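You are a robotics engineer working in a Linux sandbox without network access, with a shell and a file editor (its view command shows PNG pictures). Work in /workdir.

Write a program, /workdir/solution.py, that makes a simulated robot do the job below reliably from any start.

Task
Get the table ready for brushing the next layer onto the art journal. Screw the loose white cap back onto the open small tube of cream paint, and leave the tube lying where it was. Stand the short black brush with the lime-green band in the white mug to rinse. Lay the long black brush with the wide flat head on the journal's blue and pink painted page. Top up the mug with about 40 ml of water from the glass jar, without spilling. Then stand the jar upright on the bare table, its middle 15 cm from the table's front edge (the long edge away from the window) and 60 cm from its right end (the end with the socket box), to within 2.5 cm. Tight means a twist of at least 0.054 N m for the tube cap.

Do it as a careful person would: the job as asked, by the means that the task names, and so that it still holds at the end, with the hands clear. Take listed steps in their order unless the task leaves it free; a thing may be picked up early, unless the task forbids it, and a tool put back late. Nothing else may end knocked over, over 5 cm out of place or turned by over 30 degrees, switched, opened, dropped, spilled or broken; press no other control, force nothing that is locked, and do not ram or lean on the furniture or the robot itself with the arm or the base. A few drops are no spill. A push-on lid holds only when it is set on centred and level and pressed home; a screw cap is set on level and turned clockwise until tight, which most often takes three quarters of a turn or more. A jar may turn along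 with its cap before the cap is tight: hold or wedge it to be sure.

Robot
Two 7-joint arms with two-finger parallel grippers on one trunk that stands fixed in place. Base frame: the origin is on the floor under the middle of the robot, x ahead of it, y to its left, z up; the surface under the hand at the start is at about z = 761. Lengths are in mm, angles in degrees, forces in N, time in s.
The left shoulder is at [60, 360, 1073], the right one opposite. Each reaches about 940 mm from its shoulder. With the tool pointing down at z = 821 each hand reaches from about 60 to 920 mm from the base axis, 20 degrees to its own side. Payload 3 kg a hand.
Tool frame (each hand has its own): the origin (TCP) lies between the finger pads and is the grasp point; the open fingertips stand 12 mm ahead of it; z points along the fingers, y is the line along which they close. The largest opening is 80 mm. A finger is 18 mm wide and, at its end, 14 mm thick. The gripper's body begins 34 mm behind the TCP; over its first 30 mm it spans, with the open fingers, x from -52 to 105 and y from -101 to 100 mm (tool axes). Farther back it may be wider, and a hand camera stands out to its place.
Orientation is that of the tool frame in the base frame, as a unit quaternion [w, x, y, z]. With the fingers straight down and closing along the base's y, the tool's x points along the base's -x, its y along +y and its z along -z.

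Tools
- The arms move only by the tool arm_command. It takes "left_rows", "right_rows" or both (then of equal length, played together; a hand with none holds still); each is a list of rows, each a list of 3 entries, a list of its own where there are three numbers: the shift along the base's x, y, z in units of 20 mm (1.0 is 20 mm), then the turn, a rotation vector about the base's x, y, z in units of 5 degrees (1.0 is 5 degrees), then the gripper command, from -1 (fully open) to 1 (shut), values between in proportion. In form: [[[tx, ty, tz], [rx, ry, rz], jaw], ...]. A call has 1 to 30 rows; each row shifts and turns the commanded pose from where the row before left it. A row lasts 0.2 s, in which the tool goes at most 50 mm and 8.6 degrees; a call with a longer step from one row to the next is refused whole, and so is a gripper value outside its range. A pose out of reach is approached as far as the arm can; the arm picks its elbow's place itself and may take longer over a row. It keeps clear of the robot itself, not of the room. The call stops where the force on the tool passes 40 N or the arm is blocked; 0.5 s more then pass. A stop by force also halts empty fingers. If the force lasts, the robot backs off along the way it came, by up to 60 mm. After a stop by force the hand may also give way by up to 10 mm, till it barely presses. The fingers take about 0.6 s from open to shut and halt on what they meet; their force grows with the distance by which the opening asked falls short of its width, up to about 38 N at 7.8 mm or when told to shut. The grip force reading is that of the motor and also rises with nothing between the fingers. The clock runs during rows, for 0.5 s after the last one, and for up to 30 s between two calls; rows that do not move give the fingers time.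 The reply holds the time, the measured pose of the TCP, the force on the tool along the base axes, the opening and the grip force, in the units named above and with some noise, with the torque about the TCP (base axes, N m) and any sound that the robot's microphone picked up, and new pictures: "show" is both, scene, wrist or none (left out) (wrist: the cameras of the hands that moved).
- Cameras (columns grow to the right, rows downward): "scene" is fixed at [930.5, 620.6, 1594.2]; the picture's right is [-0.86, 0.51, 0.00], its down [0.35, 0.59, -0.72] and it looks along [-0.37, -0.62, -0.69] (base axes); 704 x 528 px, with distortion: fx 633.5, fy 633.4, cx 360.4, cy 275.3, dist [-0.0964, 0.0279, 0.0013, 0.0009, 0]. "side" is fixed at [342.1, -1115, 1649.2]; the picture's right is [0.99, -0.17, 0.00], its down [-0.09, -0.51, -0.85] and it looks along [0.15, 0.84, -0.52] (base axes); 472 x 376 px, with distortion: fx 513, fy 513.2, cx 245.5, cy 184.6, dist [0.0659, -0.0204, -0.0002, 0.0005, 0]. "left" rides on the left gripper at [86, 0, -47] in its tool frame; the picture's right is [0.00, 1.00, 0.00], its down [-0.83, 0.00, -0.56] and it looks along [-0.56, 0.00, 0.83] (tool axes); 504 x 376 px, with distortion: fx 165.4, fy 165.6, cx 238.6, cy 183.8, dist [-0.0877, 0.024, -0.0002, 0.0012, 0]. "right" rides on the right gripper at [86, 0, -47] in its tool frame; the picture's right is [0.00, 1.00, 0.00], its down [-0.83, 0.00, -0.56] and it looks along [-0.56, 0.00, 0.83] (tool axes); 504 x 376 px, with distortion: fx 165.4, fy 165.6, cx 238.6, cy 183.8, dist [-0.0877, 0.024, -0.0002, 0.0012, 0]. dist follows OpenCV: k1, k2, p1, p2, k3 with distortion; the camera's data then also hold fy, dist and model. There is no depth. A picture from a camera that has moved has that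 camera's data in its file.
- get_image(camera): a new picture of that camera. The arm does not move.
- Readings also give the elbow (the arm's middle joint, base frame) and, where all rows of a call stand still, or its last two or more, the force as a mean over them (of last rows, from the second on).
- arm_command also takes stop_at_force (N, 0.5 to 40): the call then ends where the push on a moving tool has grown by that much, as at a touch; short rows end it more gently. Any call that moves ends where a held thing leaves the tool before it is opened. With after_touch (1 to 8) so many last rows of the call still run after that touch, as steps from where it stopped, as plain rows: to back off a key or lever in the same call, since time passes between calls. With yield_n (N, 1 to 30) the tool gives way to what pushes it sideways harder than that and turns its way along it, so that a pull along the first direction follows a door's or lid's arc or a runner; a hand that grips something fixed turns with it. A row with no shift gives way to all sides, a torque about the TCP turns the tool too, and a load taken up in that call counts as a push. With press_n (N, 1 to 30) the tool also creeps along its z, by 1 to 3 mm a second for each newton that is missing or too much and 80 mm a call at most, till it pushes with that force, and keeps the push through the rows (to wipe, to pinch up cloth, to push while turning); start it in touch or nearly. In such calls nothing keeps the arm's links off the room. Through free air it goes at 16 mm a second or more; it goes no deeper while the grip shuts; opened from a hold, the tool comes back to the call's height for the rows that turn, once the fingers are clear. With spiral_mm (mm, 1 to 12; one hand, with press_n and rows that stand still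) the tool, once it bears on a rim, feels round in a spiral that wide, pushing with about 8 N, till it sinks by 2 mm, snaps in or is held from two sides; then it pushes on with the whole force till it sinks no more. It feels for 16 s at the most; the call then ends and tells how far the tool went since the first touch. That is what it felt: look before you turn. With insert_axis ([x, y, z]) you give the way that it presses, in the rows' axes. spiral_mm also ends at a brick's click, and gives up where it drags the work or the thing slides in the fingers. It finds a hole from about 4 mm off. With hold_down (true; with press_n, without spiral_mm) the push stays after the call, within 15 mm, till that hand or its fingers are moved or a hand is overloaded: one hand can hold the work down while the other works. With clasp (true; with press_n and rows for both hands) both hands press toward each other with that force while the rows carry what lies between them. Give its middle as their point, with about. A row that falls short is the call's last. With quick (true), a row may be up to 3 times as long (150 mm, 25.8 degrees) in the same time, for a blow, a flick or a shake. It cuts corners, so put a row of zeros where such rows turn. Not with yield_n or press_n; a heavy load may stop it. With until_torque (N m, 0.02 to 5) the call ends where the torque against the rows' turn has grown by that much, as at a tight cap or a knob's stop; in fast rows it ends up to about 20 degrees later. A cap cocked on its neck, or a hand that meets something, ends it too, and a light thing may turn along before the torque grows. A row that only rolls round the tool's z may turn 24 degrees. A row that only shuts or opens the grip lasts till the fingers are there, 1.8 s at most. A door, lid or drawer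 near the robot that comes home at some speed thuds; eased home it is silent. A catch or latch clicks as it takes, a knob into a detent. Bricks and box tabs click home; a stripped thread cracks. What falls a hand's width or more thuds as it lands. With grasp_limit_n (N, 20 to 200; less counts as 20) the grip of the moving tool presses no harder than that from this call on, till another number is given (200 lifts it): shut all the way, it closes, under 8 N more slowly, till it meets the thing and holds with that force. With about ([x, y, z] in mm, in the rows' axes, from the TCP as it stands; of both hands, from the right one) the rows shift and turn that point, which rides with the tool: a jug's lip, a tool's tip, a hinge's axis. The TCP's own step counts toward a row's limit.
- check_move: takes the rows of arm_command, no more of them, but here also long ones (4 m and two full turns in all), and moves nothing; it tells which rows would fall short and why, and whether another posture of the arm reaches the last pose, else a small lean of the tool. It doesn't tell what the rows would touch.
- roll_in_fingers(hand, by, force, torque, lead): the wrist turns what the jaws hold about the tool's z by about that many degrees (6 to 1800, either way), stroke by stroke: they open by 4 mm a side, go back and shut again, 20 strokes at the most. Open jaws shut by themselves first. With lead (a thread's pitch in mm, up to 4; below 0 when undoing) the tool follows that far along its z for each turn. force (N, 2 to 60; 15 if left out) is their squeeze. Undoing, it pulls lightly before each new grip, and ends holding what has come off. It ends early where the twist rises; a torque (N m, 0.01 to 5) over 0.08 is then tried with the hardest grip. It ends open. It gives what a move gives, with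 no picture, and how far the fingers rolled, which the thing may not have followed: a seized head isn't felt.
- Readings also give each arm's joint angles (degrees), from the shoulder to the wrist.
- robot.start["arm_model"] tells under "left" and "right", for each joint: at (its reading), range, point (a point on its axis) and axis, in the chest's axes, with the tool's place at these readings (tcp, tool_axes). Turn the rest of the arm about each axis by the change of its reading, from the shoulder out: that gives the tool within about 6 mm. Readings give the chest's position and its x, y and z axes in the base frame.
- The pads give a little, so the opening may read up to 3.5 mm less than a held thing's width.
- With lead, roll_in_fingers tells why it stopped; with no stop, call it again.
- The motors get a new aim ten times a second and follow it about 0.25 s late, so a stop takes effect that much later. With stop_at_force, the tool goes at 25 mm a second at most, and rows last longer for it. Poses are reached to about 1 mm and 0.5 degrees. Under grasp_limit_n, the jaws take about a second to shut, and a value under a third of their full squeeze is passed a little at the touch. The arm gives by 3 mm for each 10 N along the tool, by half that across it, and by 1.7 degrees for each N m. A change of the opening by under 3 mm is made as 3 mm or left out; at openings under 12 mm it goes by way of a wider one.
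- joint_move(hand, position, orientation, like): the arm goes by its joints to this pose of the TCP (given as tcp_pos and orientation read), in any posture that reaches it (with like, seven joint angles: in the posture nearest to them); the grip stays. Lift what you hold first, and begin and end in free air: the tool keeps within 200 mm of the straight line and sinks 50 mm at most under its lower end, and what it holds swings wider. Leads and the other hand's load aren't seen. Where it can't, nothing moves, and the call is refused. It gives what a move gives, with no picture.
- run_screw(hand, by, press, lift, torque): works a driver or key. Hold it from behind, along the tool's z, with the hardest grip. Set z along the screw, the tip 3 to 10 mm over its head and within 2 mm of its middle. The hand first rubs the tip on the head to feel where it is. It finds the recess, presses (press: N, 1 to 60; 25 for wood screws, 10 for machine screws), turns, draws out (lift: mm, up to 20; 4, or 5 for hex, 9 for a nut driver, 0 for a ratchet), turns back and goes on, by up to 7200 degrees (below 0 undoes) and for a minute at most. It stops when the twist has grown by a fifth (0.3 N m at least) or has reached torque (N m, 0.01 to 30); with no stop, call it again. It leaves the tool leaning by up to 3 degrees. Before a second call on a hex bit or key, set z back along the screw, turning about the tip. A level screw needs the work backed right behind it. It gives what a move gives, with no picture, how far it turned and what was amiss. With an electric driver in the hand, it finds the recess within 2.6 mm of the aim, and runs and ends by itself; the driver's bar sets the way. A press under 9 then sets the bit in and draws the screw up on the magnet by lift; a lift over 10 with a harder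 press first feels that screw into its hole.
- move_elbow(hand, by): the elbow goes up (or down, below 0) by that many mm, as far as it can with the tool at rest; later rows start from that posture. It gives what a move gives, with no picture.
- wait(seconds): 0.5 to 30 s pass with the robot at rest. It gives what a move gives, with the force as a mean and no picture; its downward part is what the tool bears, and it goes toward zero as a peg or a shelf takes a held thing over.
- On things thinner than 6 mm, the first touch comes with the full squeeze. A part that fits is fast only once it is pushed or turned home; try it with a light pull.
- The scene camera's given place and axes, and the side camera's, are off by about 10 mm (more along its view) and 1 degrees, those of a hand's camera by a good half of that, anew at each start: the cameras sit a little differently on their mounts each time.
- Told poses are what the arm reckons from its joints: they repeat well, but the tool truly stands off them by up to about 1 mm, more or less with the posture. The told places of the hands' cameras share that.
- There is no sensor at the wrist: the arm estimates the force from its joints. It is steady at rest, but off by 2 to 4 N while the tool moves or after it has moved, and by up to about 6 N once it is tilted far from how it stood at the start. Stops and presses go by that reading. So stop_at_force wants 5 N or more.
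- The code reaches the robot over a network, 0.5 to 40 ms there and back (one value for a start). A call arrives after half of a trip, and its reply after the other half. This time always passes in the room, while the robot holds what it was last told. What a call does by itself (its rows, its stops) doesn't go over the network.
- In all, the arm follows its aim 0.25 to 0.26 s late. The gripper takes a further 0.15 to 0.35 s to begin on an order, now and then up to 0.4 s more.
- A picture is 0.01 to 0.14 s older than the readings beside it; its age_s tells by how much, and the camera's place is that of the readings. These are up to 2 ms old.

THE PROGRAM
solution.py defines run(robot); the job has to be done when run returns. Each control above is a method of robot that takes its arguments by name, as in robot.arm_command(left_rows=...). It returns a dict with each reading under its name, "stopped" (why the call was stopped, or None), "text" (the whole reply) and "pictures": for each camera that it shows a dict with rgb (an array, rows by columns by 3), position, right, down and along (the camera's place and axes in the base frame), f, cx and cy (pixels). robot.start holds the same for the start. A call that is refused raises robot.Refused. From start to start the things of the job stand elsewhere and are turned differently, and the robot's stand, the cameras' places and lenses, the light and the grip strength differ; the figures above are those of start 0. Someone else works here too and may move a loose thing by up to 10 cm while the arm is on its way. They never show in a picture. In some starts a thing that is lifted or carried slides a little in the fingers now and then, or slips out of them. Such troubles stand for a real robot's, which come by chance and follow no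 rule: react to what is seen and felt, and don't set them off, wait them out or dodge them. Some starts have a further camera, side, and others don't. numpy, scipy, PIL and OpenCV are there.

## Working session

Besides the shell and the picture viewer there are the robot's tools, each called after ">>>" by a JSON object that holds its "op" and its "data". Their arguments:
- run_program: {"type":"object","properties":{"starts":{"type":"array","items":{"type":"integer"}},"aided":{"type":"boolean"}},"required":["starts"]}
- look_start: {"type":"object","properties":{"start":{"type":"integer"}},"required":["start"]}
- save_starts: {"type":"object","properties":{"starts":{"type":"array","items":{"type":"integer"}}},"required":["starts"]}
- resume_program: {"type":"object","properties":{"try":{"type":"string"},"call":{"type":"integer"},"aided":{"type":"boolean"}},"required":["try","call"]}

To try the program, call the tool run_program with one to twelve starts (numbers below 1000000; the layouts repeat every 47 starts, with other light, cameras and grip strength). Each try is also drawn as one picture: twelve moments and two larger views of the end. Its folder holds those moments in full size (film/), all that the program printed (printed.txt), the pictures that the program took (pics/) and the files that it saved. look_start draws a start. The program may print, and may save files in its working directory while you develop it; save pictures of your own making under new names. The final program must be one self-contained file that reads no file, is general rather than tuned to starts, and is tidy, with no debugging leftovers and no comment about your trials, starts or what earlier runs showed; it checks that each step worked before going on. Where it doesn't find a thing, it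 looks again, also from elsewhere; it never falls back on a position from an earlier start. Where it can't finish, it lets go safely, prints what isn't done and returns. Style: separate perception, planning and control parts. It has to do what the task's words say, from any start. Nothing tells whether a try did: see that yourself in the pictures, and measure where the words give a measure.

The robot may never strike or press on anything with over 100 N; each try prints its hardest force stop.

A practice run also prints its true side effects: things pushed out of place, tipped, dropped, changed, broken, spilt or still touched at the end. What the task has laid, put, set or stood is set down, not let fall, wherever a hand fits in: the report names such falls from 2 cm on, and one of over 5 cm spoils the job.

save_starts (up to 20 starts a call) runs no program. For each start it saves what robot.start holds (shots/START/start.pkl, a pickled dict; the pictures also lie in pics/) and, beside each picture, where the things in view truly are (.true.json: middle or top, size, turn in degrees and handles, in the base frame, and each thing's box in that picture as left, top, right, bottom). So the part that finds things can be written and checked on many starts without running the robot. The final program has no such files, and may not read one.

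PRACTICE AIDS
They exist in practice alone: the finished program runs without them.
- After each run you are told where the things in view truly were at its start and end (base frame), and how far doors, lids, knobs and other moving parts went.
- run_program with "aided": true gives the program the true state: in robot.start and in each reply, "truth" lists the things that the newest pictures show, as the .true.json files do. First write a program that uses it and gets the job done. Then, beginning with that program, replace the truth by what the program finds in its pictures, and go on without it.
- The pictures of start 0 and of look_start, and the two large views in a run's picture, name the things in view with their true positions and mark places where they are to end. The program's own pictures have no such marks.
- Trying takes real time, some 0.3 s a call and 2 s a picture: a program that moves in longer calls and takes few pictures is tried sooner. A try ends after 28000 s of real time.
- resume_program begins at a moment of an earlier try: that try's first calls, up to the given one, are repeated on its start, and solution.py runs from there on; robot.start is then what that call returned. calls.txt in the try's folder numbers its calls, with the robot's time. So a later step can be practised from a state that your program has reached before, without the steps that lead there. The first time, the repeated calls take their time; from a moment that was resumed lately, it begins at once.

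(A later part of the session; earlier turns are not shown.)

View /workdir/tmp/m1.png

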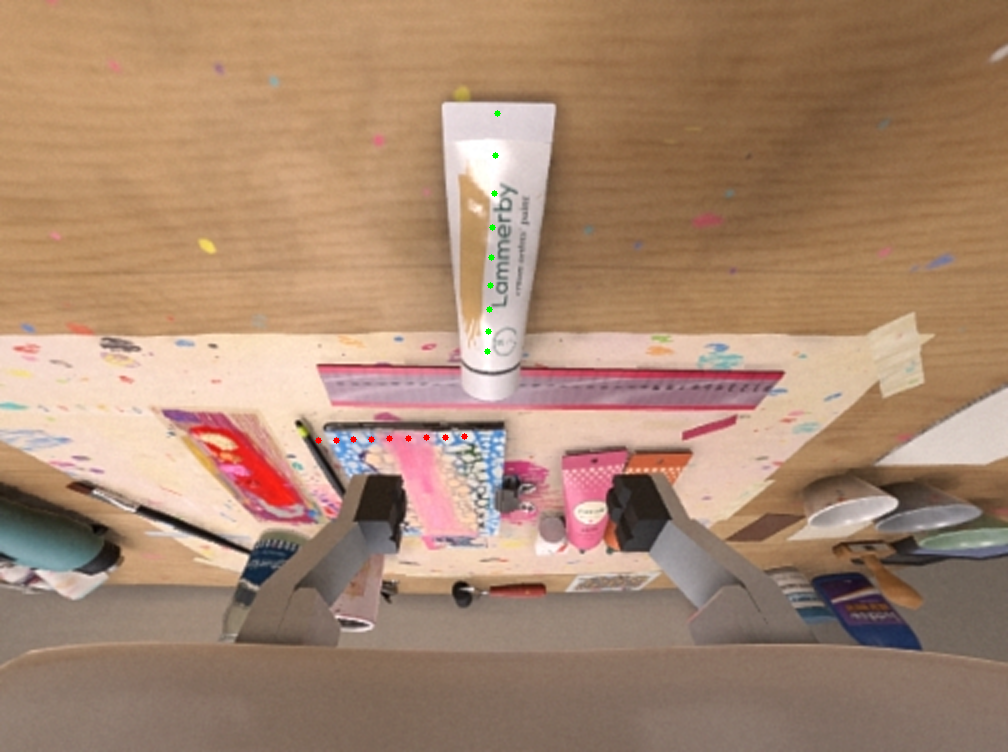

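>>> {"op": "run_program", "data": {"starts": [124,171,110,157,95,96,97,98,99,100,101,102], "aided": true}}

```text
start 124: the program ran to its end; ended at 581 s after 323 calls; force stops 0; side effects: none; picture: runs/039_start124/film.png
truly, at the start (base frame, mm): small cream paint tube middle [430.0, 380.0, 772.0], turned -90.0 degrees; lime-banded brush middle [942.0, 188.0, 766.0], turned 94.0 degrees; rinsing mug middle [686.0, 20.0, 810.0], turned 90.0 degrees; wide flat brush middle [615.0, -54.0, 767.0], turned 1.0 degrees; art journal middle [667.0, 322.0, 766.0], turned -89.0 degrees; water jar middle [823.0, -12.0, 825.0], turned 161.0 degrees; table front top [345.0, 300.0, 760.0], turned -90.0 degrees; pink grid ruler middle [524.0, 429.0, 762.0], turned -91.0 degrees; clip lever middle [670.0, 401.0, 777.0], turned to -1.5 degrees (shut -31.0, open 30.0); bulldog clip middle [669.0, 410.0, 769.0], turned -89.0 degrees; ribbon offcut middle [574.0, 571.0, 762.0], its own corners [[555.0, 588.0, 762.0], [579.0, 549.0, 762.0], [591.0, 555.0, 762.0], [568.0, 593.0, 762.0]], 100% lying open; large pink paint tube middle [682.0, 487.0, 774.0], turned -82.0 degrees; painted page middle [667.0, 322.0, 771.0], turned to -0.0 degrees (shut 0.0, open 180.0); large peach paint tube middle [686.0, 540.0, 774.0], turned -90.0 degrees; tube cap middle [743.0, 458.0, 779.0], turned 100.0 degrees; tube cap middle [400.0, 240.0, 769.0], turned -90.0 degrees
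truly, at the end (base frame, mm): small cream paint tube middle [431.0, 378.0, 772.0], turned -91.0 degrees; lime-banded brush middle [695.0, 40.0, 843.0], turned -64.0 degrees; rinsing mug middle [686.0, 20.0, 810.0], turned 90.0 degrees; wide flat brush middle [670.0, 324.0, 777.0], turned -152.0 degrees; art journal middle [667.0, 322.0, 766.0], turned -89.0 degrees; water jar middle [372.0, 49.0, 824.0], turned -178.0 degrees; table front top [345.0, 300.0, 760.0], turned -90.0 degrees; tube cap middle [497.0, 378.0, 781.0], turned -32.0 degrees; pink grid ruler middle [524.0, 428.0, 762.0], turned -91.0 degrees; ribbon offcut middle [574.0, 571.0, 762.0], its own corners [[555.0, 588.0, 762.0], [579.0, 549.0, 762.0], [591.0, 555.0, 762.0], [568.0, 593.0, 762.0]], 100% lying open
truly, parts that move: clip lever turns from -31 (shut) to 30 (open) degrees: -1.5 at the start, -31 to -1.5 on the way, -1.5 at the end; painted page turns from 0 (shut) to 180 (open) degrees: -0 at the start, -0 to -0 on the way, -0 at the end; cream paint dab slides from 0 (shut) to 1 (open) mm: -0 at the start, -0 to -0 on the way, -0 at the end; peach paint dab slides from 0 (shut) to 1 (open) mm: -0 at the start, -0 to -0 on the way, -0 at the end; pink paint dab slides from 0 (shut) to 1 (open) mm: -0 at the start, -0 to -0 on the way, -0 at the end; red paint dab slides from 0 (shut) to 1 (open) mm: -0 at the start, -0 to -0 on the way, -0 at the end; wide flat brush bristles turns from -45 (shut) to 45 (open) degrees: 0.1 at the start, -2.1 to 0.1 on the way, 0.1 at the end; heat tool switch slides from 0 (shut) to 12 (open) mm: 0 at the start, 0 to 0 on the way, 0 at the end
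  STOP 92 roll_in_fingers the twist at the wrist rose to the torque asked for
  dbg follow relocate mug lost Spot(x=703.5999999999999, y=20.4, yaw=-180.0)
  MOVED lime-banded brush [942.0, 188.0, 766.0] 94.0 -> [878.0, 182.0, 766.0] 104.0 call 120 hands [ 0. 89. 10.] [-592. -718.  345.]
  dbg follow relocate short brush moved Spot(x=875.7669809155107, y=187.12646603785356, yaw=103.95779746702412)
  dbg owed 40.0 227.4
  dbg owed -9.2 178.2
all done
cpu 69

start 171: the program ran to its end; ended at 693 s after 379 calls; force stops 0; side effects: none; picture: runs/039_start171/film.png
truly, at the start (base frame, mm): small cream paint tube middle [430.0, 380.0, 772.0], turned -90.0 degrees; lime-banded brush middle [942.0, 188.0, 766.0], turned 94.0 degrees; rinsing mug middle [686.0, 20.0, 810.0], turned 90.0 degrees; wide flat brush middle [615.0, -54.0, 767.0], turned 1.0 degrees; art journal middle [667.0, 322.0, 766.0], turned -89.0 degrees; water jar middle [823.0, -12.0, 825.0], turned 161.0 degrees; table front top [345.0, 300.0, 760.0], turned -90.0 degrees; tube cap middle [400.0, 240.0, 769.0], turned -90.0 degrees; pink grid ruler middle [524.0, 429.0, 762.0], turned -91.0 degrees; heat tool switch middle [736.0, -171.0, 816.0], slid to 0.0 (shut 0.0, open 12.0); clip lever middle [670.0, 401.0, 777.0], turned to -1.5 degrees (shut -31.0, open 30.0); heat tool middle [742.0, -171.0, 786.0], turned 2.0 degrees; painted page middle [667.0, 322.0, 771.0], turned to -0.0 degrees (shut 0.0, open 180.0); wide flat brush bristles middle [730.0, -51.0, 766.0], turned to 0.1 degrees (shut -45.0, open 45.0); bulldog clip middle [669.0, 410.0, 769.0], turned -89.0 degrees
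truly, at the end (base frame, mm): small cream paint tube middle [430.0, 380.0, 772.0], turned -91.0 degrees; lime-banded brush middle [694.0, 41.0, 845.0], turned -59.0 degrees; rinsing mug middle [686.0, 20.0, 810.0], turned 90.0 degrees; wide flat brush middle [676.0, 324.0, 777.0], turned -154.0 degrees; art journal middle [667.0, 322.0, 766.0], turned -89.0 degrees; water jar middle [369.0, 52.0, 824.0], turned -178.0 degrees; table front top [345.0, 300.0, 760.0], turned -90.0 degrees; tube cap middle [496.0, 379.0, 781.0], turned -32.0 degrees; pink grid ruler middle [525.0, 429.0, 762.0], turned -91.0 degrees; ribbon offcut middle [574.0, 571.0, 762.0], its own corners [[555.0, 588.0, 762.0], [579.0, 549.0, 762.0], [591.0, 555.0, 762.0], [568.0, 593.0, 762.0]], 100% lying open
truly, parts that move: heat tool switch slides from 0 (shut) to 12 (open) mm: 0 at the start, 0 to 0 on the way, 0 at the end; clip lever turns from -31 (shut) to 30 (open) degrees: -1.5 at the start, -31 to -1.5 on the way, -1.5 at the end; painted page turns from 0 (shut) to 180 (open) degrees: -0 at the start, -0 to -0 on the way, -0 at the end; wide flat brush bristles turns from -45 (shut) to 45 (open) degrees: 0.1 at the start, -1.4 to 0.1 on the way, 0.1 at the end; cream paint dab slides from 0 (shut) to 1 (open) mm: -0 at the start, -0 to -0 on the way, -0 at the end; peach paint dab slides from 0 (shut) to 1 (open) mm: -0 at the start, -0 to -0 on the way, -0 at the end; pink paint dab slides from 0 (shut) to 1 (open) mm: -0 at the start, -0 to -0 on the way, -0 at the end; red paint dab slides from 0 (shut) to 1 (open) mm: -0 at the start, -0 to -0 on the way, -0 at the end
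  STOP 92 roll_in_fingers the twist at the wrist rose to the torque asked for
  dbg follow relocate mug lost Spot(x=703.7, y=21.3, yaw=-180.0)
  MOVED lime-banded brush [942.0, 188.0, 766.0] 94.0 -> [890.0, 178.0, 765.0] 77.0 call 114 hands [ -1.  93. 141.] [-592. -718.  345.]
  dbg follow relocate short brush lost Spot(x=941.7669809155107, y=193.72646603785358, yaw=94.03334994422235)
trouble: the short brush is no longer where it was
  MOVED lime-banded brush [890.0, 178.0, 765.0] 77.0 -> [819.0, 196.0, 765.0] 75.0 call 176 hands [  4. -36.  11.] [-540. -708.  346.]
  dbg follow relocate short brush moved Spot(x=820.690124843384, y=201.82966116496868, yaw=75.59584994422235)
  dbg owed 40.0 242.7
  dbg owed -4.1 198.5
all done
cpu 89

start 110: the program ran to its end; ended at 2690 s after 1599 calls; force stops 0; side effects: none; picture: runs/039_start110/film.png
truly, at the start (base frame, mm): small cream paint tube middle [430.0, 280.0, 772.0], turned -90.0 degrees; lime-banded brush middle [929.0, 259.0, 766.0], turned -98.0 degrees; rinsing mug middle [833.0, 105.0, 810.0], turned -100.0 degrees; wide flat brush middle [710.0, -212.0, 766.0], turned -161.0 degrees; art journal middle [667.0, 222.0, 766.0], turned -89.0 degrees; water jar middle [888.0, -105.0, 825.0], turned -134.0 degrees; table front top [345.0, 200.0, 760.0], turned -90.0 degrees; wide flat brush bristles middle [601.0, -248.0, 765.0], turned to 0.1 degrees (shut -45.0, open 45.0); heat tool switch middle [736.0, -271.0, 816.0], slid to 0.0 (shut 0.0, open 12.0); cream paint dab middle [589.0, 38.0, 765.0], slid to -0.0 (shut 0.0, open 1.0); peach paint dab middle [615.0, 32.0, 765.0], slid to -0.0 (shut 0.0, open 1.0); pink paint dab middle [636.0, 29.0, 765.0], slid to -0.0 (shut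 0.0, open 1.0); pink grid ruler middle [524.0, 329.0, 762.0], turned -91.0 degrees; heat tool middle [742.0, -271.0, 786.0], turned 2.0 degrees; red paint dab middle [663.0, 29.0, 765.0], slid to -0.0 (shut 0.0, open 1.0); tube cap middle [400.0, 140.0, 769.0], turned -90.0 degrees
truly, at the end (base frame, mm): small cream paint tube middle [430.0, 279.0, 772.0], turned -91.0 degrees; lime-banded brush middle [835.0, 119.0, 843.0], turned -150.0 degrees; rinsing mug middle [833.0, 105.0, 810.0], turned -100.0 degrees; wide flat brush middle [674.0, 225.0, 777.0], turned -151.0 degrees; art journal middle [667.0, 222.0, 766.0], turned -89.0 degrees; water jar middle [371.0, -49.0, 824.0], turned -159.0 degrees; table front top [345.0, 200.0, 760.0], turned -90.0 degrees; ribbon offcut middle [574.0, 471.0, 762.0], its own corners [[555.0, 488.0, 762.0], [579.0, 449.0, 762.0], [591.0, 455.0, 762.0], [568.0, 493.0, 762.0]], 100% lying open; pink grid ruler middle [524.0, 329.0, 762.0], turned -91.0 degrees; tube cap middle [497.0, 278.0, 781.0], turned -84.0 degrees
truly, parts that move: wide flat brush bristles turns from -45 (shut) to 45 (open) degrees: 0.1 at the start, 0.1 to 0.1 on the way, 0.1 at the end; heat tool switch slides from 0 (shut) to 12 (open) mm: 0 at the start, 0 to 0 on the way, 0 at the end; cream paint dab slides from 0 (shut) to 1 (open) mm: -0 at the start, -0 to -0 on the way, -0 at the end; peach paint dab slides from 0 (shut) to 1 (open) mm: -0 at the start, -0 to -0 on the way, -0 at the end; pink paint dab slides from 0 (shut) to 1 (open) mm: -0 at the start, -0 to -0 on the way, -0 at the end; red paint dab slides from 0 (shut) to 1 (open) mm: -0 at the start, -0 to -0 on the way, -0 at the end; clip lever turns from -31 (shut) to 30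 (open) degrees: -1.5 at the start, -31 to -1.5 on the way, -1.5 at the end; painted page turns from 0 (shut) to 180 (open) degrees: -0 at the start, -0 to -0 on the way, -0 at the end
  STOP 92 roll_in_fingers the twist at the wrist rose to the torque asked for
  MOVED lime-banded brush [928.0, 259.0, 766.0] -95.0 -> [857.0, 268.0, 766.0] -97.0 call 120 hands [10. 18. 10.] [-578. -789.  345.]
  dbg follow relocate short brush moved Spot(x=850.840089901186, y=259.6676181239441, yaw=-97.85186108012353)
  dbg owed 40.0 196.8
trouble: the jar has slid between the pads
trouble: not found: long brush
trouble: not found: long brush
trouble: not found: long brush
trouble: not found: long brush
trouble: not found: long brush
trouble: not found: long brush
trouble: not found: long brush
trouble: not found: long brush
trouble: not found: long brush
trouble: not found: long brush
trouble: not found: long brush
trouble: not found: long brush
trouble: not found: long brush
trouble: not found: long brush
trouble: not found: long brush
not done: top up the mug and stand the jar in its place
cpu 355

start 157: the program ran to its end; ended at 602 s after 324 calls; force stops 0; side effects: none; picture: runs/039_start157/film.png
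truly, at the start (base frame, mm): small cream paint tube middle [430.0, 280.0, 772.0], turned -90.0 degrees; lime-banded brush middle [929.0, 259.0, 766.0], turned -98.0 degrees; rinsing mug middle [833.0, 105.0, 810.0], turned -100.0 degrees; wide flat brush middle [710.0, -212.0, 766.0], turned -161.0 degrees; art journal middle [667.0, 222.0, 766.0], turned -89.0 degrees; water jar middle [888.0, -105.0, 825.0], turned -134.0 degrees; table front top [345.0, 200.0, 760.0], turned -90.0 degrees; pink grid ruler middle [524.0, 329.0, 762.0], turned -91.0 degrees; heat tool switch middle [736.0, -271.0, 816.0], slid to 0.0 (shut 0.0, open 12.0); clip lever middle [670.0, 301.0, 777.0], turned to -1.5 degrees (shut -31.0, open 30.0); tube cap middle [400.0, 140.0, 769.0], turned -90.0 degrees; painted page middle [667.0, 222.0, 771.0], turned to -0.0 degrees (shut 0.0, open 180.0); bulldog clip middle [669.0, 310.0, 769.0], turned -89.0 degrees; pink paint dab middle [636.0, 29.0, 765.0], slid to -0.0 (shut 0.0, open 1.0); red paint dab middle [663.0, 29.0, 765.0], slid to -0.0 (shut 0.0, open 1.0); peach paint dab middle [615.0, 32.0, 765.0], slid to -0.0 (shut 0.0, open 1.0)
truly, at the end (base frame, mm): small cream paint tube middle [431.0, 279.0, 772.0], turned -90.0 degrees; lime-banded brush middle [835.0, 118.0, 843.0], turned -153.0 degrees; rinsing mug middle [833.0, 105.0, 810.0], turned -100.0 degrees; wide flat brush middle [674.0, 224.0, 777.0], turned -151.0 degrees; art journal middle [667.0, 222.0, 766.0], turned -89.0 degrees; water jar middle [372.0, -49.0, 824.0], turned -161.0 degrees; table front top [345.0, 200.0, 760.0], turned -90.0 degrees; ribbon offcut middle [574.0, 471.0, 762.0], its own corners [[555.0, 488.0, 762.0], [579.0, 449.0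, 762.0], [591.0, 455.0, 762.0], [568.0, 493.0, 762.0]], 100% lying open; pink grid ruler middle [524.0, 329.0, 762.0], turned -91.0 degrees; tube cap middle [497.0, 279.0, 781.0], turned -32.0 degrees
truly, parts that move: heat tool switch slides from 0 (shut) to 12 (open) mm: 0 at the start, 0 to 0 on the way, 0 at the end; clip lever turns from -31 (shut) to 30 (open) degrees: -1.5 at the start, -31 to -1.5 on the way, -31 at the end; painted page turns from 0 (shut) to 180 (open) degrees: -0 at the start, -0 to -0 on the way, -0 at the end; pink paint dab slides from 0 (shut) to 1 (open) mm: -0 at the start, -0 to -0 on the way, -0 at the end; red paint dab slides from 0 (shut) to 1 (open) mm: -0 at the start, -0 to -0 on the way, -0 at the end; peach paint dab slides from 0 (shut) to 1 (open) mm: -0 at the start, -0 to -0 on the way, -0 at the end; cream paint dab slides from 0 (shut) to 1 (open) mm: -0 at the start, -0 to -0 on the way, -0 at the end; lime-banded brush bristles turns from -45 (shut) to 45 (open) degrees: 0.1 at the start, -0.4 to 0.1 on the way, -0.4 at the end
  dbg follow relocate mug lost Spot(x=816.0, y=108.4, yaw=-9.0)
  STOP 94 roll_in_fingers the twist at the wrist rose to the torque asked for
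  MOVED lime-banded brush [928.0, 259.0, 766.0] -96.0 -> [900.0, 263.0, 766.0] -92.0 call 122 hands [13. 32. 10.] [-577. -789.  345.]
  dbg follow relocate short brush moved Spot(x=899.0677083868952, y=256.6621393800614, yaw=-91.80694167596295)
  dbg owed 40.0 190.1
  dbg owed -4.1 145.9
all done
cpu 66

start 95: the program ran to its end; ended at 499 s after 280 calls; force stops 0; side effects: none; picture: runs/039_start95/film.png
truly, at the start (base frame, mm): small cream paint tube middle [480.0, 130.0, 772.0], turned -90.0 degrees; lime-banded brush middle [688.0, -21.0, 766.0], turned 1.0 degrees; rinsing mug middle [910.0, -97.0, 810.0], turned 40.0 degrees; wide flat brush middle [602.0, -293.0, 767.0], turned 15.0 degrees; art journal middle [717.0, 72.0, 766.0], turned -89.0 degrees; water jar middle [866.0, -231.0, 825.0], turned -159.0 degrees; table front top [395.0, 50.0, 760.0], turned -90.0 degrees; pink grid ruler middle [574.0, 179.0, 762.0], turned -91.0 degrees; ribbon offcut middle [623.0, 321.0, 762.0], its own corners [[605.0, 338.0, 762.0], [629.0, 299.0, 762.0], [641.0, 304.0, 762.0], [618.0, 343.0, 762.0]], 100% lying open; clip lever middle [720.0, 151.0, 777.0], turned to -1.5 degrees (shut -31.0, open 30.0); large pink paint tube middle [732.0, 237.0, 774.0], turned -82.0 degrees; bulldog clip middle [719.0, 160.0, 769.0], turned -89.0 degrees; large peach paint tube middle [736.0, 290.0, 774.0], turned -90.0 degrees; painted page middle [717.0, 72.0, 771.0], turned to -0.0 degrees (shut 0.0, open 180.0); tube cap middle [793.0, 208.0, 779.0], turned 100.0 degrees; nozzle cap middle [824.0, 250.0, 783.0], turned -82.0 degrees
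truly, at the end (base frame, mm): small cream paint tube middle [481.0, 129.0, 772.0], turned -91.0 degrees; lime-banded brush middle [921.0, -89.0, 843.0], turned -93.0 degrees; rinsing mug middle [910.0, -97.0, 810.0], turned 40.0 degrees; wide flat brush middle [710.0, 69.0, 777.0], turned 28.0 degrees; art journal middle [717.0, 72.0, 766.0], turned -89.0 degrees; water jar middle [421.0, -196.0, 824.0], turned -83.0 degrees; table front top [395.0, 50.0, 760.0], turned -90.0 degrees; white canvas board middle [612.0, 580.0, 761.0], turned -87.0 degrees
truly, parts that move: clip lever turns from -31 (shut) to 30 (open) degrees: -1.5 at the start, -31 to -1.4 on the way, -31 at the end; painted page turns from 0 (shut) to 180 (open) degrees: -0 at the start, -0 to -0 on the way, -0 at the end; cream paint dab slides from 0 (shut) to 1 (open) mm: -0 at the start, -0 to -0 on the way, -0 at the end; lime-banded brush bristles turns from -45 (shut) to 45 (open) degrees: 0.1 at the start, -0.5 to 0.1 on the way, -0.4 at the end; peach paint dab slides from 0 (shut) to 1 (open) mm: -0 at the start, -0 to -0 on the way, -0 at the end; pink paint dab slides from 0 (shut) to 1 (open) mm: -0 at the start, -0 to -0 on the way, -0 at the end; wide flat brush bristles turns from -45 (shut) to 45 (open) degrees: 0.1 at the start, -1.3 to 0.1 on the way, 0.1 at the end; red paint dab slides from 0 (shut) to 1 (open) mm: -0 at the start, -0 to -0 on the way, -0 at the end
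  STOP 92 roll_in_fingers the twist at the wrist rose to the torque asked for
  dbg owed 40.0 207.0
  dbg owed -0.7 166.3
all done
cpu 60

start 96: the program ran to its end; ended at 816 s after 443 calls; force stops 0; side effects: none; picture: runs/039_start96/film.png
truly, at the start (base frame, mm): small cream paint tube middle [430.0, 130.0, 772.0], turned -90.0 degrees; lime-banded brush middle [638.0, -21.0, 766.0], turned 1.0 degrees; rinsing mug middle [874.0, -20.0, 810.0], turned -89.0 degrees; wide flat brush middle [534.0, -259.0, 767.0], turned 52.0 degrees; art journal middle [667.0, 72.0, 766.0], turned -89.0 degrees; water jar middle [689.0, -269.0, 825.0], turned 54.0 degrees; table front top [345.0, 50.0, 760.0], turned -90.0 degrees; pink grid ruler middle [524.0, 179.0, 762.0], turned -91.0 degrees; clip lever middle [670.0, 151.0, 777.0], turned to -1.5 degrees (shut -31.0, open 30.0); wide flat brush bristles middle [606.0, -169.0, 766.0], turned to 0.1 degrees (shut -45.0, open 45.0); bulldog clip middle [669.0, 160.0, 769.0], turned -89.0 degrees; painted page middle [667.0, 72.0, 771.0], turned to -0.0 degrees (shut 0.0, open 180.0); cream paint dab middle [589.0, -112.0, 765.0], slid to -0.0 (shut 0.0, open 1.0); large pink paint tube middle [682.0, 237.0, 774.0], turned -82.0 degrees; peach paint dab middle [615.0, -118.0, 765.0], slid to -0.0 (shut 0.0, open 1.0); pink paint dab middle [636.0, -121.0, 765.0], slid to -0.0 (shut 0.0, open 1.0)
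truly, at the end (base frame, mm): small cream paint tube middle [430.0, 128.0, 772.0], turned -90.0 degrees; lime-banded brush middle [875.0, -11.0, 843.0], turned -154.0 degrees; rinsing mug middle [874.0, -20.0, 810.0], turned -89.0 degrees; wide flat brush middle [680.0, 66.0, 777.0], turned -161.0 degrees; art journal middle [667.0, 72.0, 766.0], turned -89.0 degrees; water jar middle [370.0, -195.0, 824.0], turned 47.0 degrees; table front top [345.0, 50.0, 760.0], turned -90.0 degrees; white canvas board middle [562.0, 580.0, 761.0], turned -87.0 degrees
truly, parts that move: clip lever turns from -31 (shut) to 30 (open) degrees: -1.5 at the start, -31 to -1.5 on the way, -1.5 at the end; wide flat brush bristles turns from -45 (shut) to 45 (open) degrees: 0.1 at the start, -1 to 0.1 on the way, 0.1 at the end; painted page turns from 0 (shut) to 180 (open) degrees: -0 at the start, -0 to -0 on the way, -0 at the end; cream paint dab slides from 0 (shut) to 1 (open) mm: -0 at the start, -0 to -0 on the way, -0 at the end; peach paint dab slides from 0 (shut) to 1 (open) mm: -0 at the start, -0 to -0 on the way, -0 at the end; pink paint dab slides from 0 (shut) to 1 (open) mm: -0 at the start, -0 to -0 on the way, -0 at the end; lime-banded brush bristles turns from -45 (shut) to 45 (open) degrees: 0.1 at the start, -1.9 to 0.1 on the way, -0.4 at the end; red paint dab slides from 0 (shut) to 1 (open) mm: -0 at the start, -0 to -0 on the way, -0 at the end
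  dbg follow relocate mug lost Spot(x=856.0, y=-20.0, yaw=0.0)
  STOP 77 arm_command stopped in row 16 (left hand): the held thing left the tool; the commanded pose is now the measured one
trouble: the tube slipped out of the fingers
  dbg follow relocate mug lost Spot(x=856.0, y=-20.0, yaw=0.0)
  SOUND 162 heard: thud
  STOP 162 arm_command stopped in row 11 (left hand): the held thing left the tool; the commanded pose is now the measured one
trouble: the tube slipped out of the fingers
  STOP 261 roll_in_fingers the twist at the wrist rose to the torque asked for
  dbg owed 40.0 190.1
  dbg owed -5.8 144.2
all done
cpu 115

start 97: the program ran to its end; ended at 503 s after 279 calls; force stops 0; side effects: none; picture: runs/039_start97/film.png
truly, at the start (base frame, mm): small cream paint tube middle [430.0, 180.0, 772.0], turned -90.0 degrees; lime-banded brush middle [791.0, -189.0, 766.0], turned 97.0 degrees; rinsing mug middle [911.0, 21.0, 810.0], turned -87.0 degrees; wide flat brush middle [613.0, -136.0, 767.0], turned 6.0 degrees; art journal middle [667.0, 122.0, 766.0], turned -89.0 degrees; water jar middle [908.0, -140.0, 825.0], turned 104.0 degrees; table front top [345.0, 100.0, 760.0], turned -90.0 degrees; heat tool switch middle [736.0, -371.0, 816.0], slid to 0.0 (shut 0.0, open 12.0); heat tool middle [742.0, -371.0, 786.0], turned 2.0 degrees; wide flat brush bristles middle [727.0, -123.0, 766.0], turned to 0.1 degrees (shut -45.0, open 45.0); pink paint dab middle [636.0, -71.0, 765.0], slid to -0.0 (shut 0.0, open 1.0); red paint dab middle [663.0, -71.0, 765.0], slid to -0.0 (shut 0.0, open 1.0); pink grid ruler middle [524.0, 229.0, 762.0], turned -91.0 degrees; peach paint dab middle [615.0, -68.0, 765.0], slid to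 -0.0 (shut 0.0, open 1.0); cream paint dab middle [589.0, -62.0, 765.0], slid to -0.0 (shut 0.0, open 1.0); lime-banded brush bristles middle [781.0, -103.0, 765.0], turned to 0.1 degrees (shut -45.0, open 45.0)
truly, at the end (base frame, mm): small cream paint tube middle [430.0, 179.0, 772.0], turned -91.0 degrees; lime-banded brush middle [894.0, 41.0, 843.0], turned -94.0 degrees; rinsing mug middle [911.0, 21.0, 810.0], turned -87.0 degrees; wide flat brush middle [656.0, 126.0, 777.0], turned 24.0 degrees; art journal middle [667.0, 122.0, 766.0], turned -89.0 degrees; water jar middle [371.0, -146.0, 824.0], turned -170.0 degrees; table front top [345.0, 100.0, 760.0], turned -90.0 degrees; white canvas board middle [562.0, 630.0, 761.0], turned -87.0 degrees; ribbon offcut middle [573.0, 371.0, 762.0], its own corners [[555.0, 388.0, 762.0], [579.0, 349.0, 762.0], [591.0, 355.0, 762.0], [568.0, 393.0, 762.0]], 100% lying open
truly, parts that move: heat tool switch slides from 0 (shut) to 12 (open) mm: 0 at the start, 0 to 0 on the way, 0 at the end; wide flat brush bristles turns from -45 (shut) to 45 (open) degrees: 0.1 at the start, -2.6 to 0.1 on the way, 0.1 at the end; pink paint dab slides from 0 (shut) to 1 (open) mm: -0 at the start, -0 to -0 on the way, -0 at the end; red paint dab slides from 0 (shut) to 1 (open) mm: -0 at the start, -0 to -0 on the way, -0 at the end; peach paint dab slides from 0 (shut) to 1 (open) mm: -0 at the start, -0 to -0 on the way, -0 at the end; cream paint dab slides from 0 (shut) to 1 (open) mm: -0 at the start, -0 to -0 on the way, -0 at the end; lime-banded brush bristles turns from -45 (shut) to 45 (open) degrees: 0.1 at the start, -0.4 to 0.1 on the way, -0.4 at the end; clip lever turns from -31 (shut) to 30 (open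) degrees: -1.5 at the start, -31 to -1.2 on the way, -31 at the end
  STOP 94 roll_in_fingers the twist at the wrist rose to the torque asked for
  dbg follow relocate mug lost Spot(x=892.7, y=21.7, yaw=3.0)
  MOVED lime-banded brush [888.0, 33.0, 856.0] -89.0 -> [894.0, 41.0, 843.0] -94.0 call 138 hands [-538.  497.  255.] [-7. 18. 56.]
  dbg owed 40.0 230.8
  dbg owed -2.4 188.4
all done
cpu 64

start 98: the program ran to its end; ended at 627 s after 335 calls; force stops 0; side effects: none; picture: runs/039_start98/film.png
truly, at the start (base frame, mm): small cream paint tube middle [430.0, 180.0, 772.0], turned -90.0 degrees; lime-banded brush middle [638.0, 29.0, 766.0], turned 1.0 degrees; rinsing mug middle [882.0, 26.0, 810.0], turned 77.0 degrees; wide flat brush middle [872.0, -191.0, 767.0], turned 162.0 degrees; art journal middle [667.0, 122.0, 766.0], turned -89.0 degrees; water jar middle [638.0, -153.0, 825.0], turned 85.0 degrees; table front top [345.0, 100.0, 760.0], turned -90.0 degrees; cream paint dab middle [589.0, -62.0, 765.0], slid to -0.0 (shut 0.0, open 1.0); peach paint dab middle [615.0, -68.0, 765.0], slid to -0.0 (shut 0.0, open 1.0); pink grid ruler middle [524.0, 229.0, 762.0], turned -91.0 degrees; heat tool switch middle [736.0, -371.0, 816.0], slid to 0.0 (shut 0.0, open 12.0); pink paint dab middle [636.0, -71.0, 765.0], slid to -0.0 (shut 0.0, open 1.0); clip lever middle [670.0, 201.0, 777.0], turned to -1.5 degrees (shut -31.0, open 30.0); red paint dab middle [663.0, -71.0, 765.0], slid to -0.0 (shut 0.0, open 1.0)
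truly, at the end (base frame, mm): small cream paint tube middle [430.0, 179.0, 772.0], turned -90.0 degrees; lime-banded brush middle [915.0, 38.0, 843.0], turned -122.0 degrees; rinsing mug middle [882.0, 26.0, 810.0], turned 77.0 degrees; wide flat brush middle [673.0, 123.0, 777.0], turned -152.0 degrees; art journal middle [667.0, 122.0, 766.0], turned -89.0 degrees; water jar middle [367.0, -146.0, 824.0], turned 37.0 degrees; table front top [345.0, 100.0, 760.0], turned -90.0 degrees; white canvas board middle [562.0, 630.0, 761.0], turned -87.0 degrees; ribbon offcut middle [573.0, 371.0, 762.0], its own corners [[555.0, 388.0, 762.0], [579.0, 349.0, 762.0], [591.0, 355.0, 762.0], [568.0, 393.0, 762.0]], 100% lying open
truly, parts that move: cream paint dab slides from 0 (shut) to 1 (open) mm: -0 at the start, -0 to -0 on the way, -0 at the end; peach paint dab slides from 0 (shut) to 1 (open) mm: -0 at the start, -0 to -0 on the way, -0 at the end; heat tool switch slides from 0 (shut) to 12 (open) mm: 0 at the start, 0 to 0 on the way, 0 at the end; pink paint dab slides from 0 (shut) to 1 (open) mm: -0 at the start, -0 to -0 on the way, -0 at the end; clip lever turns from -31 (shut) to 30 (open) degrees: -1.5 at the start, -31 to -1.5 on the way, -1.5 at the end; red paint dab slides from 0 (shut) to 1 (open) mm: -0 at the start, -0 to -0 on the way, -0 at the end; painted page turns from 0 (shut) to 180 (open) degrees: -0 at the start, -0 to -0 on the way, -0 at the end; lime-banded brush bristles turns from -45 (shut) to 45 (open) degrees: 0.1 at the start, -0.5 to 0.1 on the way, -0.4 at the end
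  dbg follow relocate mug lost Spot(x=898.0, y=20.3, yaw=168.0)
  dbg follow relocate mug lost Spot(x=898.0, y=20.3, yaw=168.0)
  STOP 92 roll_in_fingers the twist at the wrist rose to the torque asked for
  dbg follow relocate mug lost Spot(x=898.0, y=20.3, yaw=168.0)
  dbg follow relocate mug lost Spot(x=898.0, y=20.3, yaw=168.0)
  MOVED lime-banded brush [638.0, 29.0, 766.0] 1.0 -> [689.0, 10.0, 766.0] 8.0 call 114 hands [-60.  -9. 138.] [-288. -559.  345.]
  dbg follow relocate short brush lost Spot(x=643.4000000000001, y=27.9, yaw=1.227766703851764)
trouble: the short brush is no longer where it was
  dbg follow relocate jar lost Spot(x=637.2, y=-153.5, yaw=0.0)
  dbg owed 40.0 239.3
  dbg owed -4.1 195.1
all done
cpu 101

start 99: the program ran to its end; ended at 508 s after 275 calls; force stops 0; side effects: none; picture: runs/039_start99/film.png
truly, at the start (base frame, mm): small cream paint tube middle [430.0, 180.0, 772.0], turned -90.0 degrees; lime-banded brush middle [638.0, 29.0, 766.0], turned 1.0 degrees; rinsing mug middle [912.0, 39.0, 810.0], turned 85.0 degrees; wide flat brush middle [751.0, -228.0, 767.0], turned 153.0 degrees; art journal middle [667.0, 122.0, 766.0], turned -89.0 degrees; water jar middle [843.0, -72.0, 825.0], turned -10.0 degrees; table front top [345.0, 100.0, 760.0], turned -90.0 degrees; clip lever middle [670.0, 201.0, 777.0], turned to -1.5 degrees (shut -31.0, open 30.0); large pink paint tube middle [682.0, 287.0, 774.0], turned -82.0 degrees; bulldog clip middle [669.0, 210.0, 769.0], turned -89.0 degrees; tube cap middle [743.0, 258.0, 779.0], turned 100.0 degrees; large peach paint tube middle [686.0, 340.0, 774.0], turned -90.0 degrees; nozzle cap middle [774.0, 300.0, 783.0], turned -82.0 degrees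; wide flat brush bristles middle [649.0, -176.0, 766.0], turned to 0.1 degrees (shut -45.0, open 45.0); pink grid ruler middle [524.0, 229.0, 762.0], turned -91.0 degrees; nozzle cap middle [780.0, 340.0, 783.0], turned -90.0 degrees
truly, at the end (base frame, mm): small cream paint tube middle [430.0, 178.0, 772.0], turned -90.0 degrees; lime-banded brush middle [942.0, 60.0, 847.0], turned -119.0 degrees; rinsing mug middle [912.0, 39.0, 810.0], turned 85.0 degrees; wide flat brush middle [662.0, 119.0, 777.0], turned 29.0 degrees; art journal middle [667.0, 122.0, 766.0], turned -89.0 degrees; water jar middle [372.0, -147.0, 824.0], turned -31.0 degrees; table front top [345.0, 100.0, 760.0], turned -90.0 degrees; white canvas board middle [562.0, 630.0, 761.0], turned -87.0 degrees; ribbon offcut middle [573.0, 371.0, 762.0], its own corners [[555.0, 388.0, 762.0], [579.0, 349.0, 762.0], [591.0, 355.0, 762.0], [568.0, 393.0, 762.0]], 100% lying open
truly, parts that move: clip lever turns from -31 (shut) to 30 (open) degrees: -1.5 at the start, -31 to -1.5 on the way, -31 at the end; wide flat brush bristles turns from -45 (shut) to 45 (open) degrees: 0.1 at the start, -3 to 0.1 on the way, 0.1 at the end; painted page turns from 0 (shut) to 180 (open) degrees: -0 at the start, -0 to -0 on the way, -0 at the end; cream paint dab slides from 0 (shut) to 1 (open) mm: -0 at the start, -0 to -0 on the way, -0 at the end; lime-banded brush bristles turns from -45 (shut) to 45 (open) degrees: 0.1 at the start, -0.7 to 0.1 on the way, 0 at the end; peach paint dab slides from 0 (shut) to 1 (open) mm: -0 at the start, -0 to -0 on the way, -0 at the end; pink paint dab slides from 0 (shut) to 1 (open) mm: -0 at the start, -0 to -0 on the way, -0 at the end; red paint dab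 slides from 0 (shut) to 1 (open) mm: -0 at the start, -0 to -0 on the way, -0 at the end
  dbg follow relocate mug lost Spot(x=931.0999999999999, y=38.3, yaw=174.0)
  dbg follow relocate mug lost Spot(x=931.0999999999999, y=38.3, yaw=174.0)
  dbg follow relocate mug lost Spot(x=931.0999999999999, y=38.3, yaw=174.0)
  STOP 92 roll_in_fingers the twist at the wrist rose to the torque asked for
  dbg follow relocate mug lost Spot(x=931.0999999999999, y=38.3, yaw=174.0)
  dbg follow relocate mug lost Spot(x=931.0999999999999, y=38.3, yaw=174.0)
  MOVED lime-banded brush [935.0, 49.0, 859.0] -119.0 -> [942.0, 60.0, 847.0] -119.0 call 135 hands [ 3. 20. 53.] [-585. -579.  252.]
  dbg owed 40.0 188.4
  dbg owed -0.7 147.6
all done
cpu 64

start 100: the program ran to its end; ended at 506 s after 277 calls; force stops 0; side effects: none; picture: runs/039_start100/film.png
truly, at the start (base frame, mm): small cream paint tube middle [480.0, 80.0, 772.0], turned -90.0 degrees; lime-banded brush middle [688.0, -71.0, 766.0], turned 1.0 degrees; rinsing mug middle [883.0, -95.0, 810.0], turned -100.0 degrees; wide flat brush middle [916.0, -289.0, 767.0], turned -173.0 degrees; art journal middle [717.0, 22.0, 766.0], turned -89.0 degrees; water jar middle [673.0, -259.0, 825.0], turned -121.0 degrees; table front top [395.0, 0.0, 760.0], turned -90.0 degrees; pink grid ruler middle [574.0, 129.0, 762.0], turned -91.0 degrees; clip lever middle [720.0, 101.0, 777.0], turned to -1.5 degrees (shut -31.0, open 30.0); large pink paint tube middle [732.0, 187.0, 774.0], turned -82.0 degrees; ribbon offcut middle [623.0, 271.0, 762.0], its own corners [[605.0, 288.0, 762.0], [628.0, 250.0, 762.0], [641.0, 255.0, 762.0], [618.0, 293.0, 762.0]], 100% lying open; bulldog clip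 middle [719.0, 110.0, 769.0], turned -89.0 degrees; large peach paint tube middle [736.0, 240.0, 774.0], turned -90.0 degrees
truly, at the end (base frame, mm): small cream paint tube middle [479.0, 78.0, 772.0], turned -90.0 degrees; lime-banded brush middle [885.0, -81.0, 843.0], turned -151.0 degrees; rinsing mug middle [883.0, -95.0, 810.0], turned -100.0 degrees; wide flat brush middle [729.0, 23.0, 777.0], turned -155.0 degrees; art journal middle [718.0, 22.0, 766.0], turned -89.0 degrees; water jar middle [422.0, -245.0, 824.0], turned -126.0 degrees; table front top [395.0, 0.0, 760.0], turned -90.0 degrees; white canvas board middle [612.0, 530.0, 761.0], turned -87.0 degrees
truly, parts that move: clip lever turns from -31 (shut) to 30 (open) degrees: -1.5 at the start, -31 to -1.2 on the way, -1.5 at the end; painted page turns from 0 (shut) to 180 (open) degrees: -0 at the start, -0 to -0 on the way, -0 at the end; cream paint dab slides from 0 (shut) to 1 (open) mm: -0 at the start, -0 to -0 on the way, -0 at the end; peach paint dab slides from 0 (shut) to 1 (open) mm: -0 at the start, -0 to -0 on the way, -0 at the end; pink paint dab slides from 0 (shut) to 1 (open) mm: -0 at the start, -0 to -0 on the way, -0 at the end; red paint dab slides from 0 (shut) to 1 (open) mm: -0 at the start, -0 to -0 on the way, -0 at the end; heat tool switch slides from 0 (shut) to 12 (open) mm: 0 at the start, 0 to 0 on the way, 0 at the end; wide flat brush bristles turns from -45 (shut) to 45 (open) degrees: 0.1 at the start, 0 to 0.1 on the way, 0.1 at the end
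  STOP 92 roll_in_fingers the twist at the wrist rose to the torque asked for
  dbg owed 40.0 196.8
  dbg owed -4.1 152.7
all done
cpu 67

start 101: the program ran to its end; ended at 500 s after 280 calls; force stops 0; side effects: none; picture: runs/039_start101/film.png
truly, at the start (base frame, mm): small cream paint tube middle [480.0, 180.0, 772.0], turned -90.0 degrees; lime-banded brush middle [688.0, 29.0, 766.0], turned 1.0 degrees; rinsing mug middle [893.0, -15.0, 810.0], turned 92.0 degrees; wide flat brush middle [899.0, -199.0, 767.0], turned 180.0 degrees; art journal middle [717.0, 122.0, 766.0], turned -89.0 degrees; water jar middle [943.0, -128.0, 825.0], turned -158.0 degrees; table front top [395.0, 100.0, 760.0], turned -90.0 degrees; pink grid ruler middle [574.0, 229.0, 762.0], turned -91.0 degrees; clip lever middle [720.0, 201.0, 777.0], turned to -1.5 degrees (shut -31.0, open 30.0); cream paint dab middle [639.0, -62.0, 765.0], slid to -0.0 (shut 0.0, open 1.0); ribbon offcut middle [623.0, 371.0, 762.0], its own corners [[605.0, 388.0, 762.0], [629.0, 349.0, 762.0], [641.0, 354.0, 762.0], [618.0, 393.0, 762.0]], 100% lying open; bulldog clip middle [719.0, 210.0, 769.0], turned -89.0 degrees; peach paint dab middle [665.0, -68.0, 765.0], slid to -0.0 (shut 0.0, open 1.0); large pink paint tube middle [732.0, 287.0, 774.0], turned -82.0 degrees; pink paint dab middle [686.0, -71.0, 765.0], slid to -0.0 (shut 0.0, open 1.0); painted page middle [717.0, 122.0, 771.0], turned to -0.0 degrees (shut 0.0, open 180.0)
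truly, at the end (base frame, mm): small cream paint tube middle [481.0, 179.0, 772.0], turned -90.0 degrees; lime-banded brush middle [909.0, 13.0, 849.0], turned -88.0 degrees; rinsing mug middle [893.0, -15.0, 810.0], turned 92.0 degrees; wide flat brush middle [721.0, 125.0, 777.0], turned -151.0 degrees; art journal middle [717.0, 121.0, 766.0], turned -89.0 degrees; water jar middle [421.0, -147.0, 824.0], turned -88.0 degrees; table front top [395.0, 100.0, 760.0], turned -90.0 degrees; white canvas board middle [612.0, 630.0, 761.0], turned -87.0 degrees
truly, parts that move: clip lever turns from -31 (shut) to 30 (open) degrees: -1.5 at the start, -31 to -1.5 on the way, -31 at the end; cream paint dab slides from 0 (shut) to 1 (open) mm: -0 at the start, -0 to -0 on the way, -0 at the end; peach paint dab slides from 0 (shut) to 1 (open) mm: -0 at the start, -0 to -0 on the way, -0 at the end; pink paint dab slides from 0 (shut) to 1 (open) mm: -0 at the start, -0 to -0 on the way, -0 at the end; painted page turns from 0 (shut) to 180 (open) degrees: -0 at the start, -0 to -0 on the way, -0 at the end; lime-banded brush bristles turns from -45 (shut) to 45 (open) degrees: 0.1 at the start, -0.2 to 0.1 on the way, -0.2 at the end; red paint dab slides from 0 (shut) to 1 (open) mm: -0 at the start, -0 to -0 on the way, -0 at the end; heat tool switch slides from 0 (shut) to 12 (open) mm: 0 at the start, 0 to 0 on the way, 0 at the end
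  dbg follow relocate mug lost Spot(x=910.8, y=-13.600000000000001, yaw=-177.0)
  STOP 92 roll_in_fingers the twist at the wrist rose to the torque asked for
  dbg follow relocate mug lost Spot(x=910.8, y=-13.600000000000001, yaw=-177.0)
  dbg owed 40.0 237.6
  dbg owed -2.4 195.1
all done
cpu 48

start 102: the program ran to its end; ended at 625 s after 345 calls; force stops 0; side effects: none; picture: runs/039_start102/film.png
truly, at the start (base frame, mm): small cream paint tube middle [430.0, 130.0, 772.0], turned -90.0 degrees; lime-banded brush middle [709.0, -34.0, 766.0], turned 2.0 degrees; rinsing mug middle [894.0, -96.0, 810.0], turned 19.0 degrees; wide flat brush middle [615.0, -257.0, 767.0], turned -21.0 degrees; art journal middle [667.0, 72.0, 766.0], turned -89.0 degrees; water jar middle [772.0, -284.0, 825.0], turned 96.0 degrees; table front top [345.0, 50.0, 760.0], turned -90.0 degrees; clip lever middle [670.0, 151.0, 777.0], turned to -1.5 degrees (shut -31.0, open 30.0); painted page middle [667.0, 73.0, 771.0], turned to -0.0 degrees (shut 0.0, open 180.0); bulldog clip middle [669.0, 160.0, 769.0], turned -89.0 degrees; pink grid ruler middle [524.0, 179.0, 762.0], turned -91.0 degrees; heat tool switch middle [736.0, -421.0, 816.0], slid to 0.0 (shut 0.0, open 12.0); large pink paint tube middle [682.0, 237.0, 774.0], turned -82.0 degrees; tube cap middle [743.0, 208.0, 779.0], turned 100.0 degrees; large peach paint tube middle [686.0, 290.0, 774.0], turned -90.0 degrees; nozzle cap middle [774.0, 251.0, 783.0], turned -82.0 degrees
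truly, at the end (base frame, mm): small cream paint tube middle [421.0, 129.0, 772.0], turned -91.0 degrees; lime-banded brush middle [915.0, -97.0, 844.0], turned -123.0 degrees; rinsing mug middle [894.0, -96.0, 810.0], turned 19.0 degrees; wide flat brush middle [662.0, 67.0, 777.0], turned 29.0 degrees; art journal middle [667.0, 72.0, 766.0], turned -89.0 degrees; water jar middle [372.0, -196.0, 824.0], turned -162.0 degrees; table front top [345.0, 50.0, 760.0], turned -90.0 degrees; white canvas board middle [562.0, 580.0, 761.0], turned -87.0 degrees
truly, parts that move: clip lever turns from -31 (shut) to 30 (open) degrees: -1.5 at the start, -31 to -1.5 on the way, -31 at the end; painted page turns from 0 (shut) to 180 (open) degrees: -0 at the start, -0 to -0 on the way, -0 at the end; heat tool switch slides from 0 (shut) to 12 (open) mm: 0 at the start, 0 to 0 on the way, 0 at the end; lime-banded brush bristles turns from -45 (shut) to 45 (open) degrees: 0.1 at the start, -3 to 0.1 on the way, -0.5 at the end; cream paint dab slides from 0 (shut) to 1 (open) mm: -0 at the start, -0 to -0 on the way, -0 at the end; peach paint dab slides from 0 (shut) to 1 (open) mm: -0 at the start, -0 to -0 on the way, -0 at the end; pink paint dab slides from 0 (shut) to 1 (open) mm: -0 at the start, -0 to -0 on the way, -0 at the end; red paint dab slides from 0 (shut) to 1 (open) mm: -0 at the start, -0 to -0 on the way, -0 at the end
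  STOP 92 roll_in_fingers the twist at the wrist rose to the torque asked for
  dbg follow relocate tube moved Spot(x=420.70000000000005, y=129.10000000000008, yaw=-1.650895341902372)
  dbg owed 40.0 227.4
  dbg owed 7.8 195.1
  dbg owed -9.2 178.2
all done
cpu 92
```

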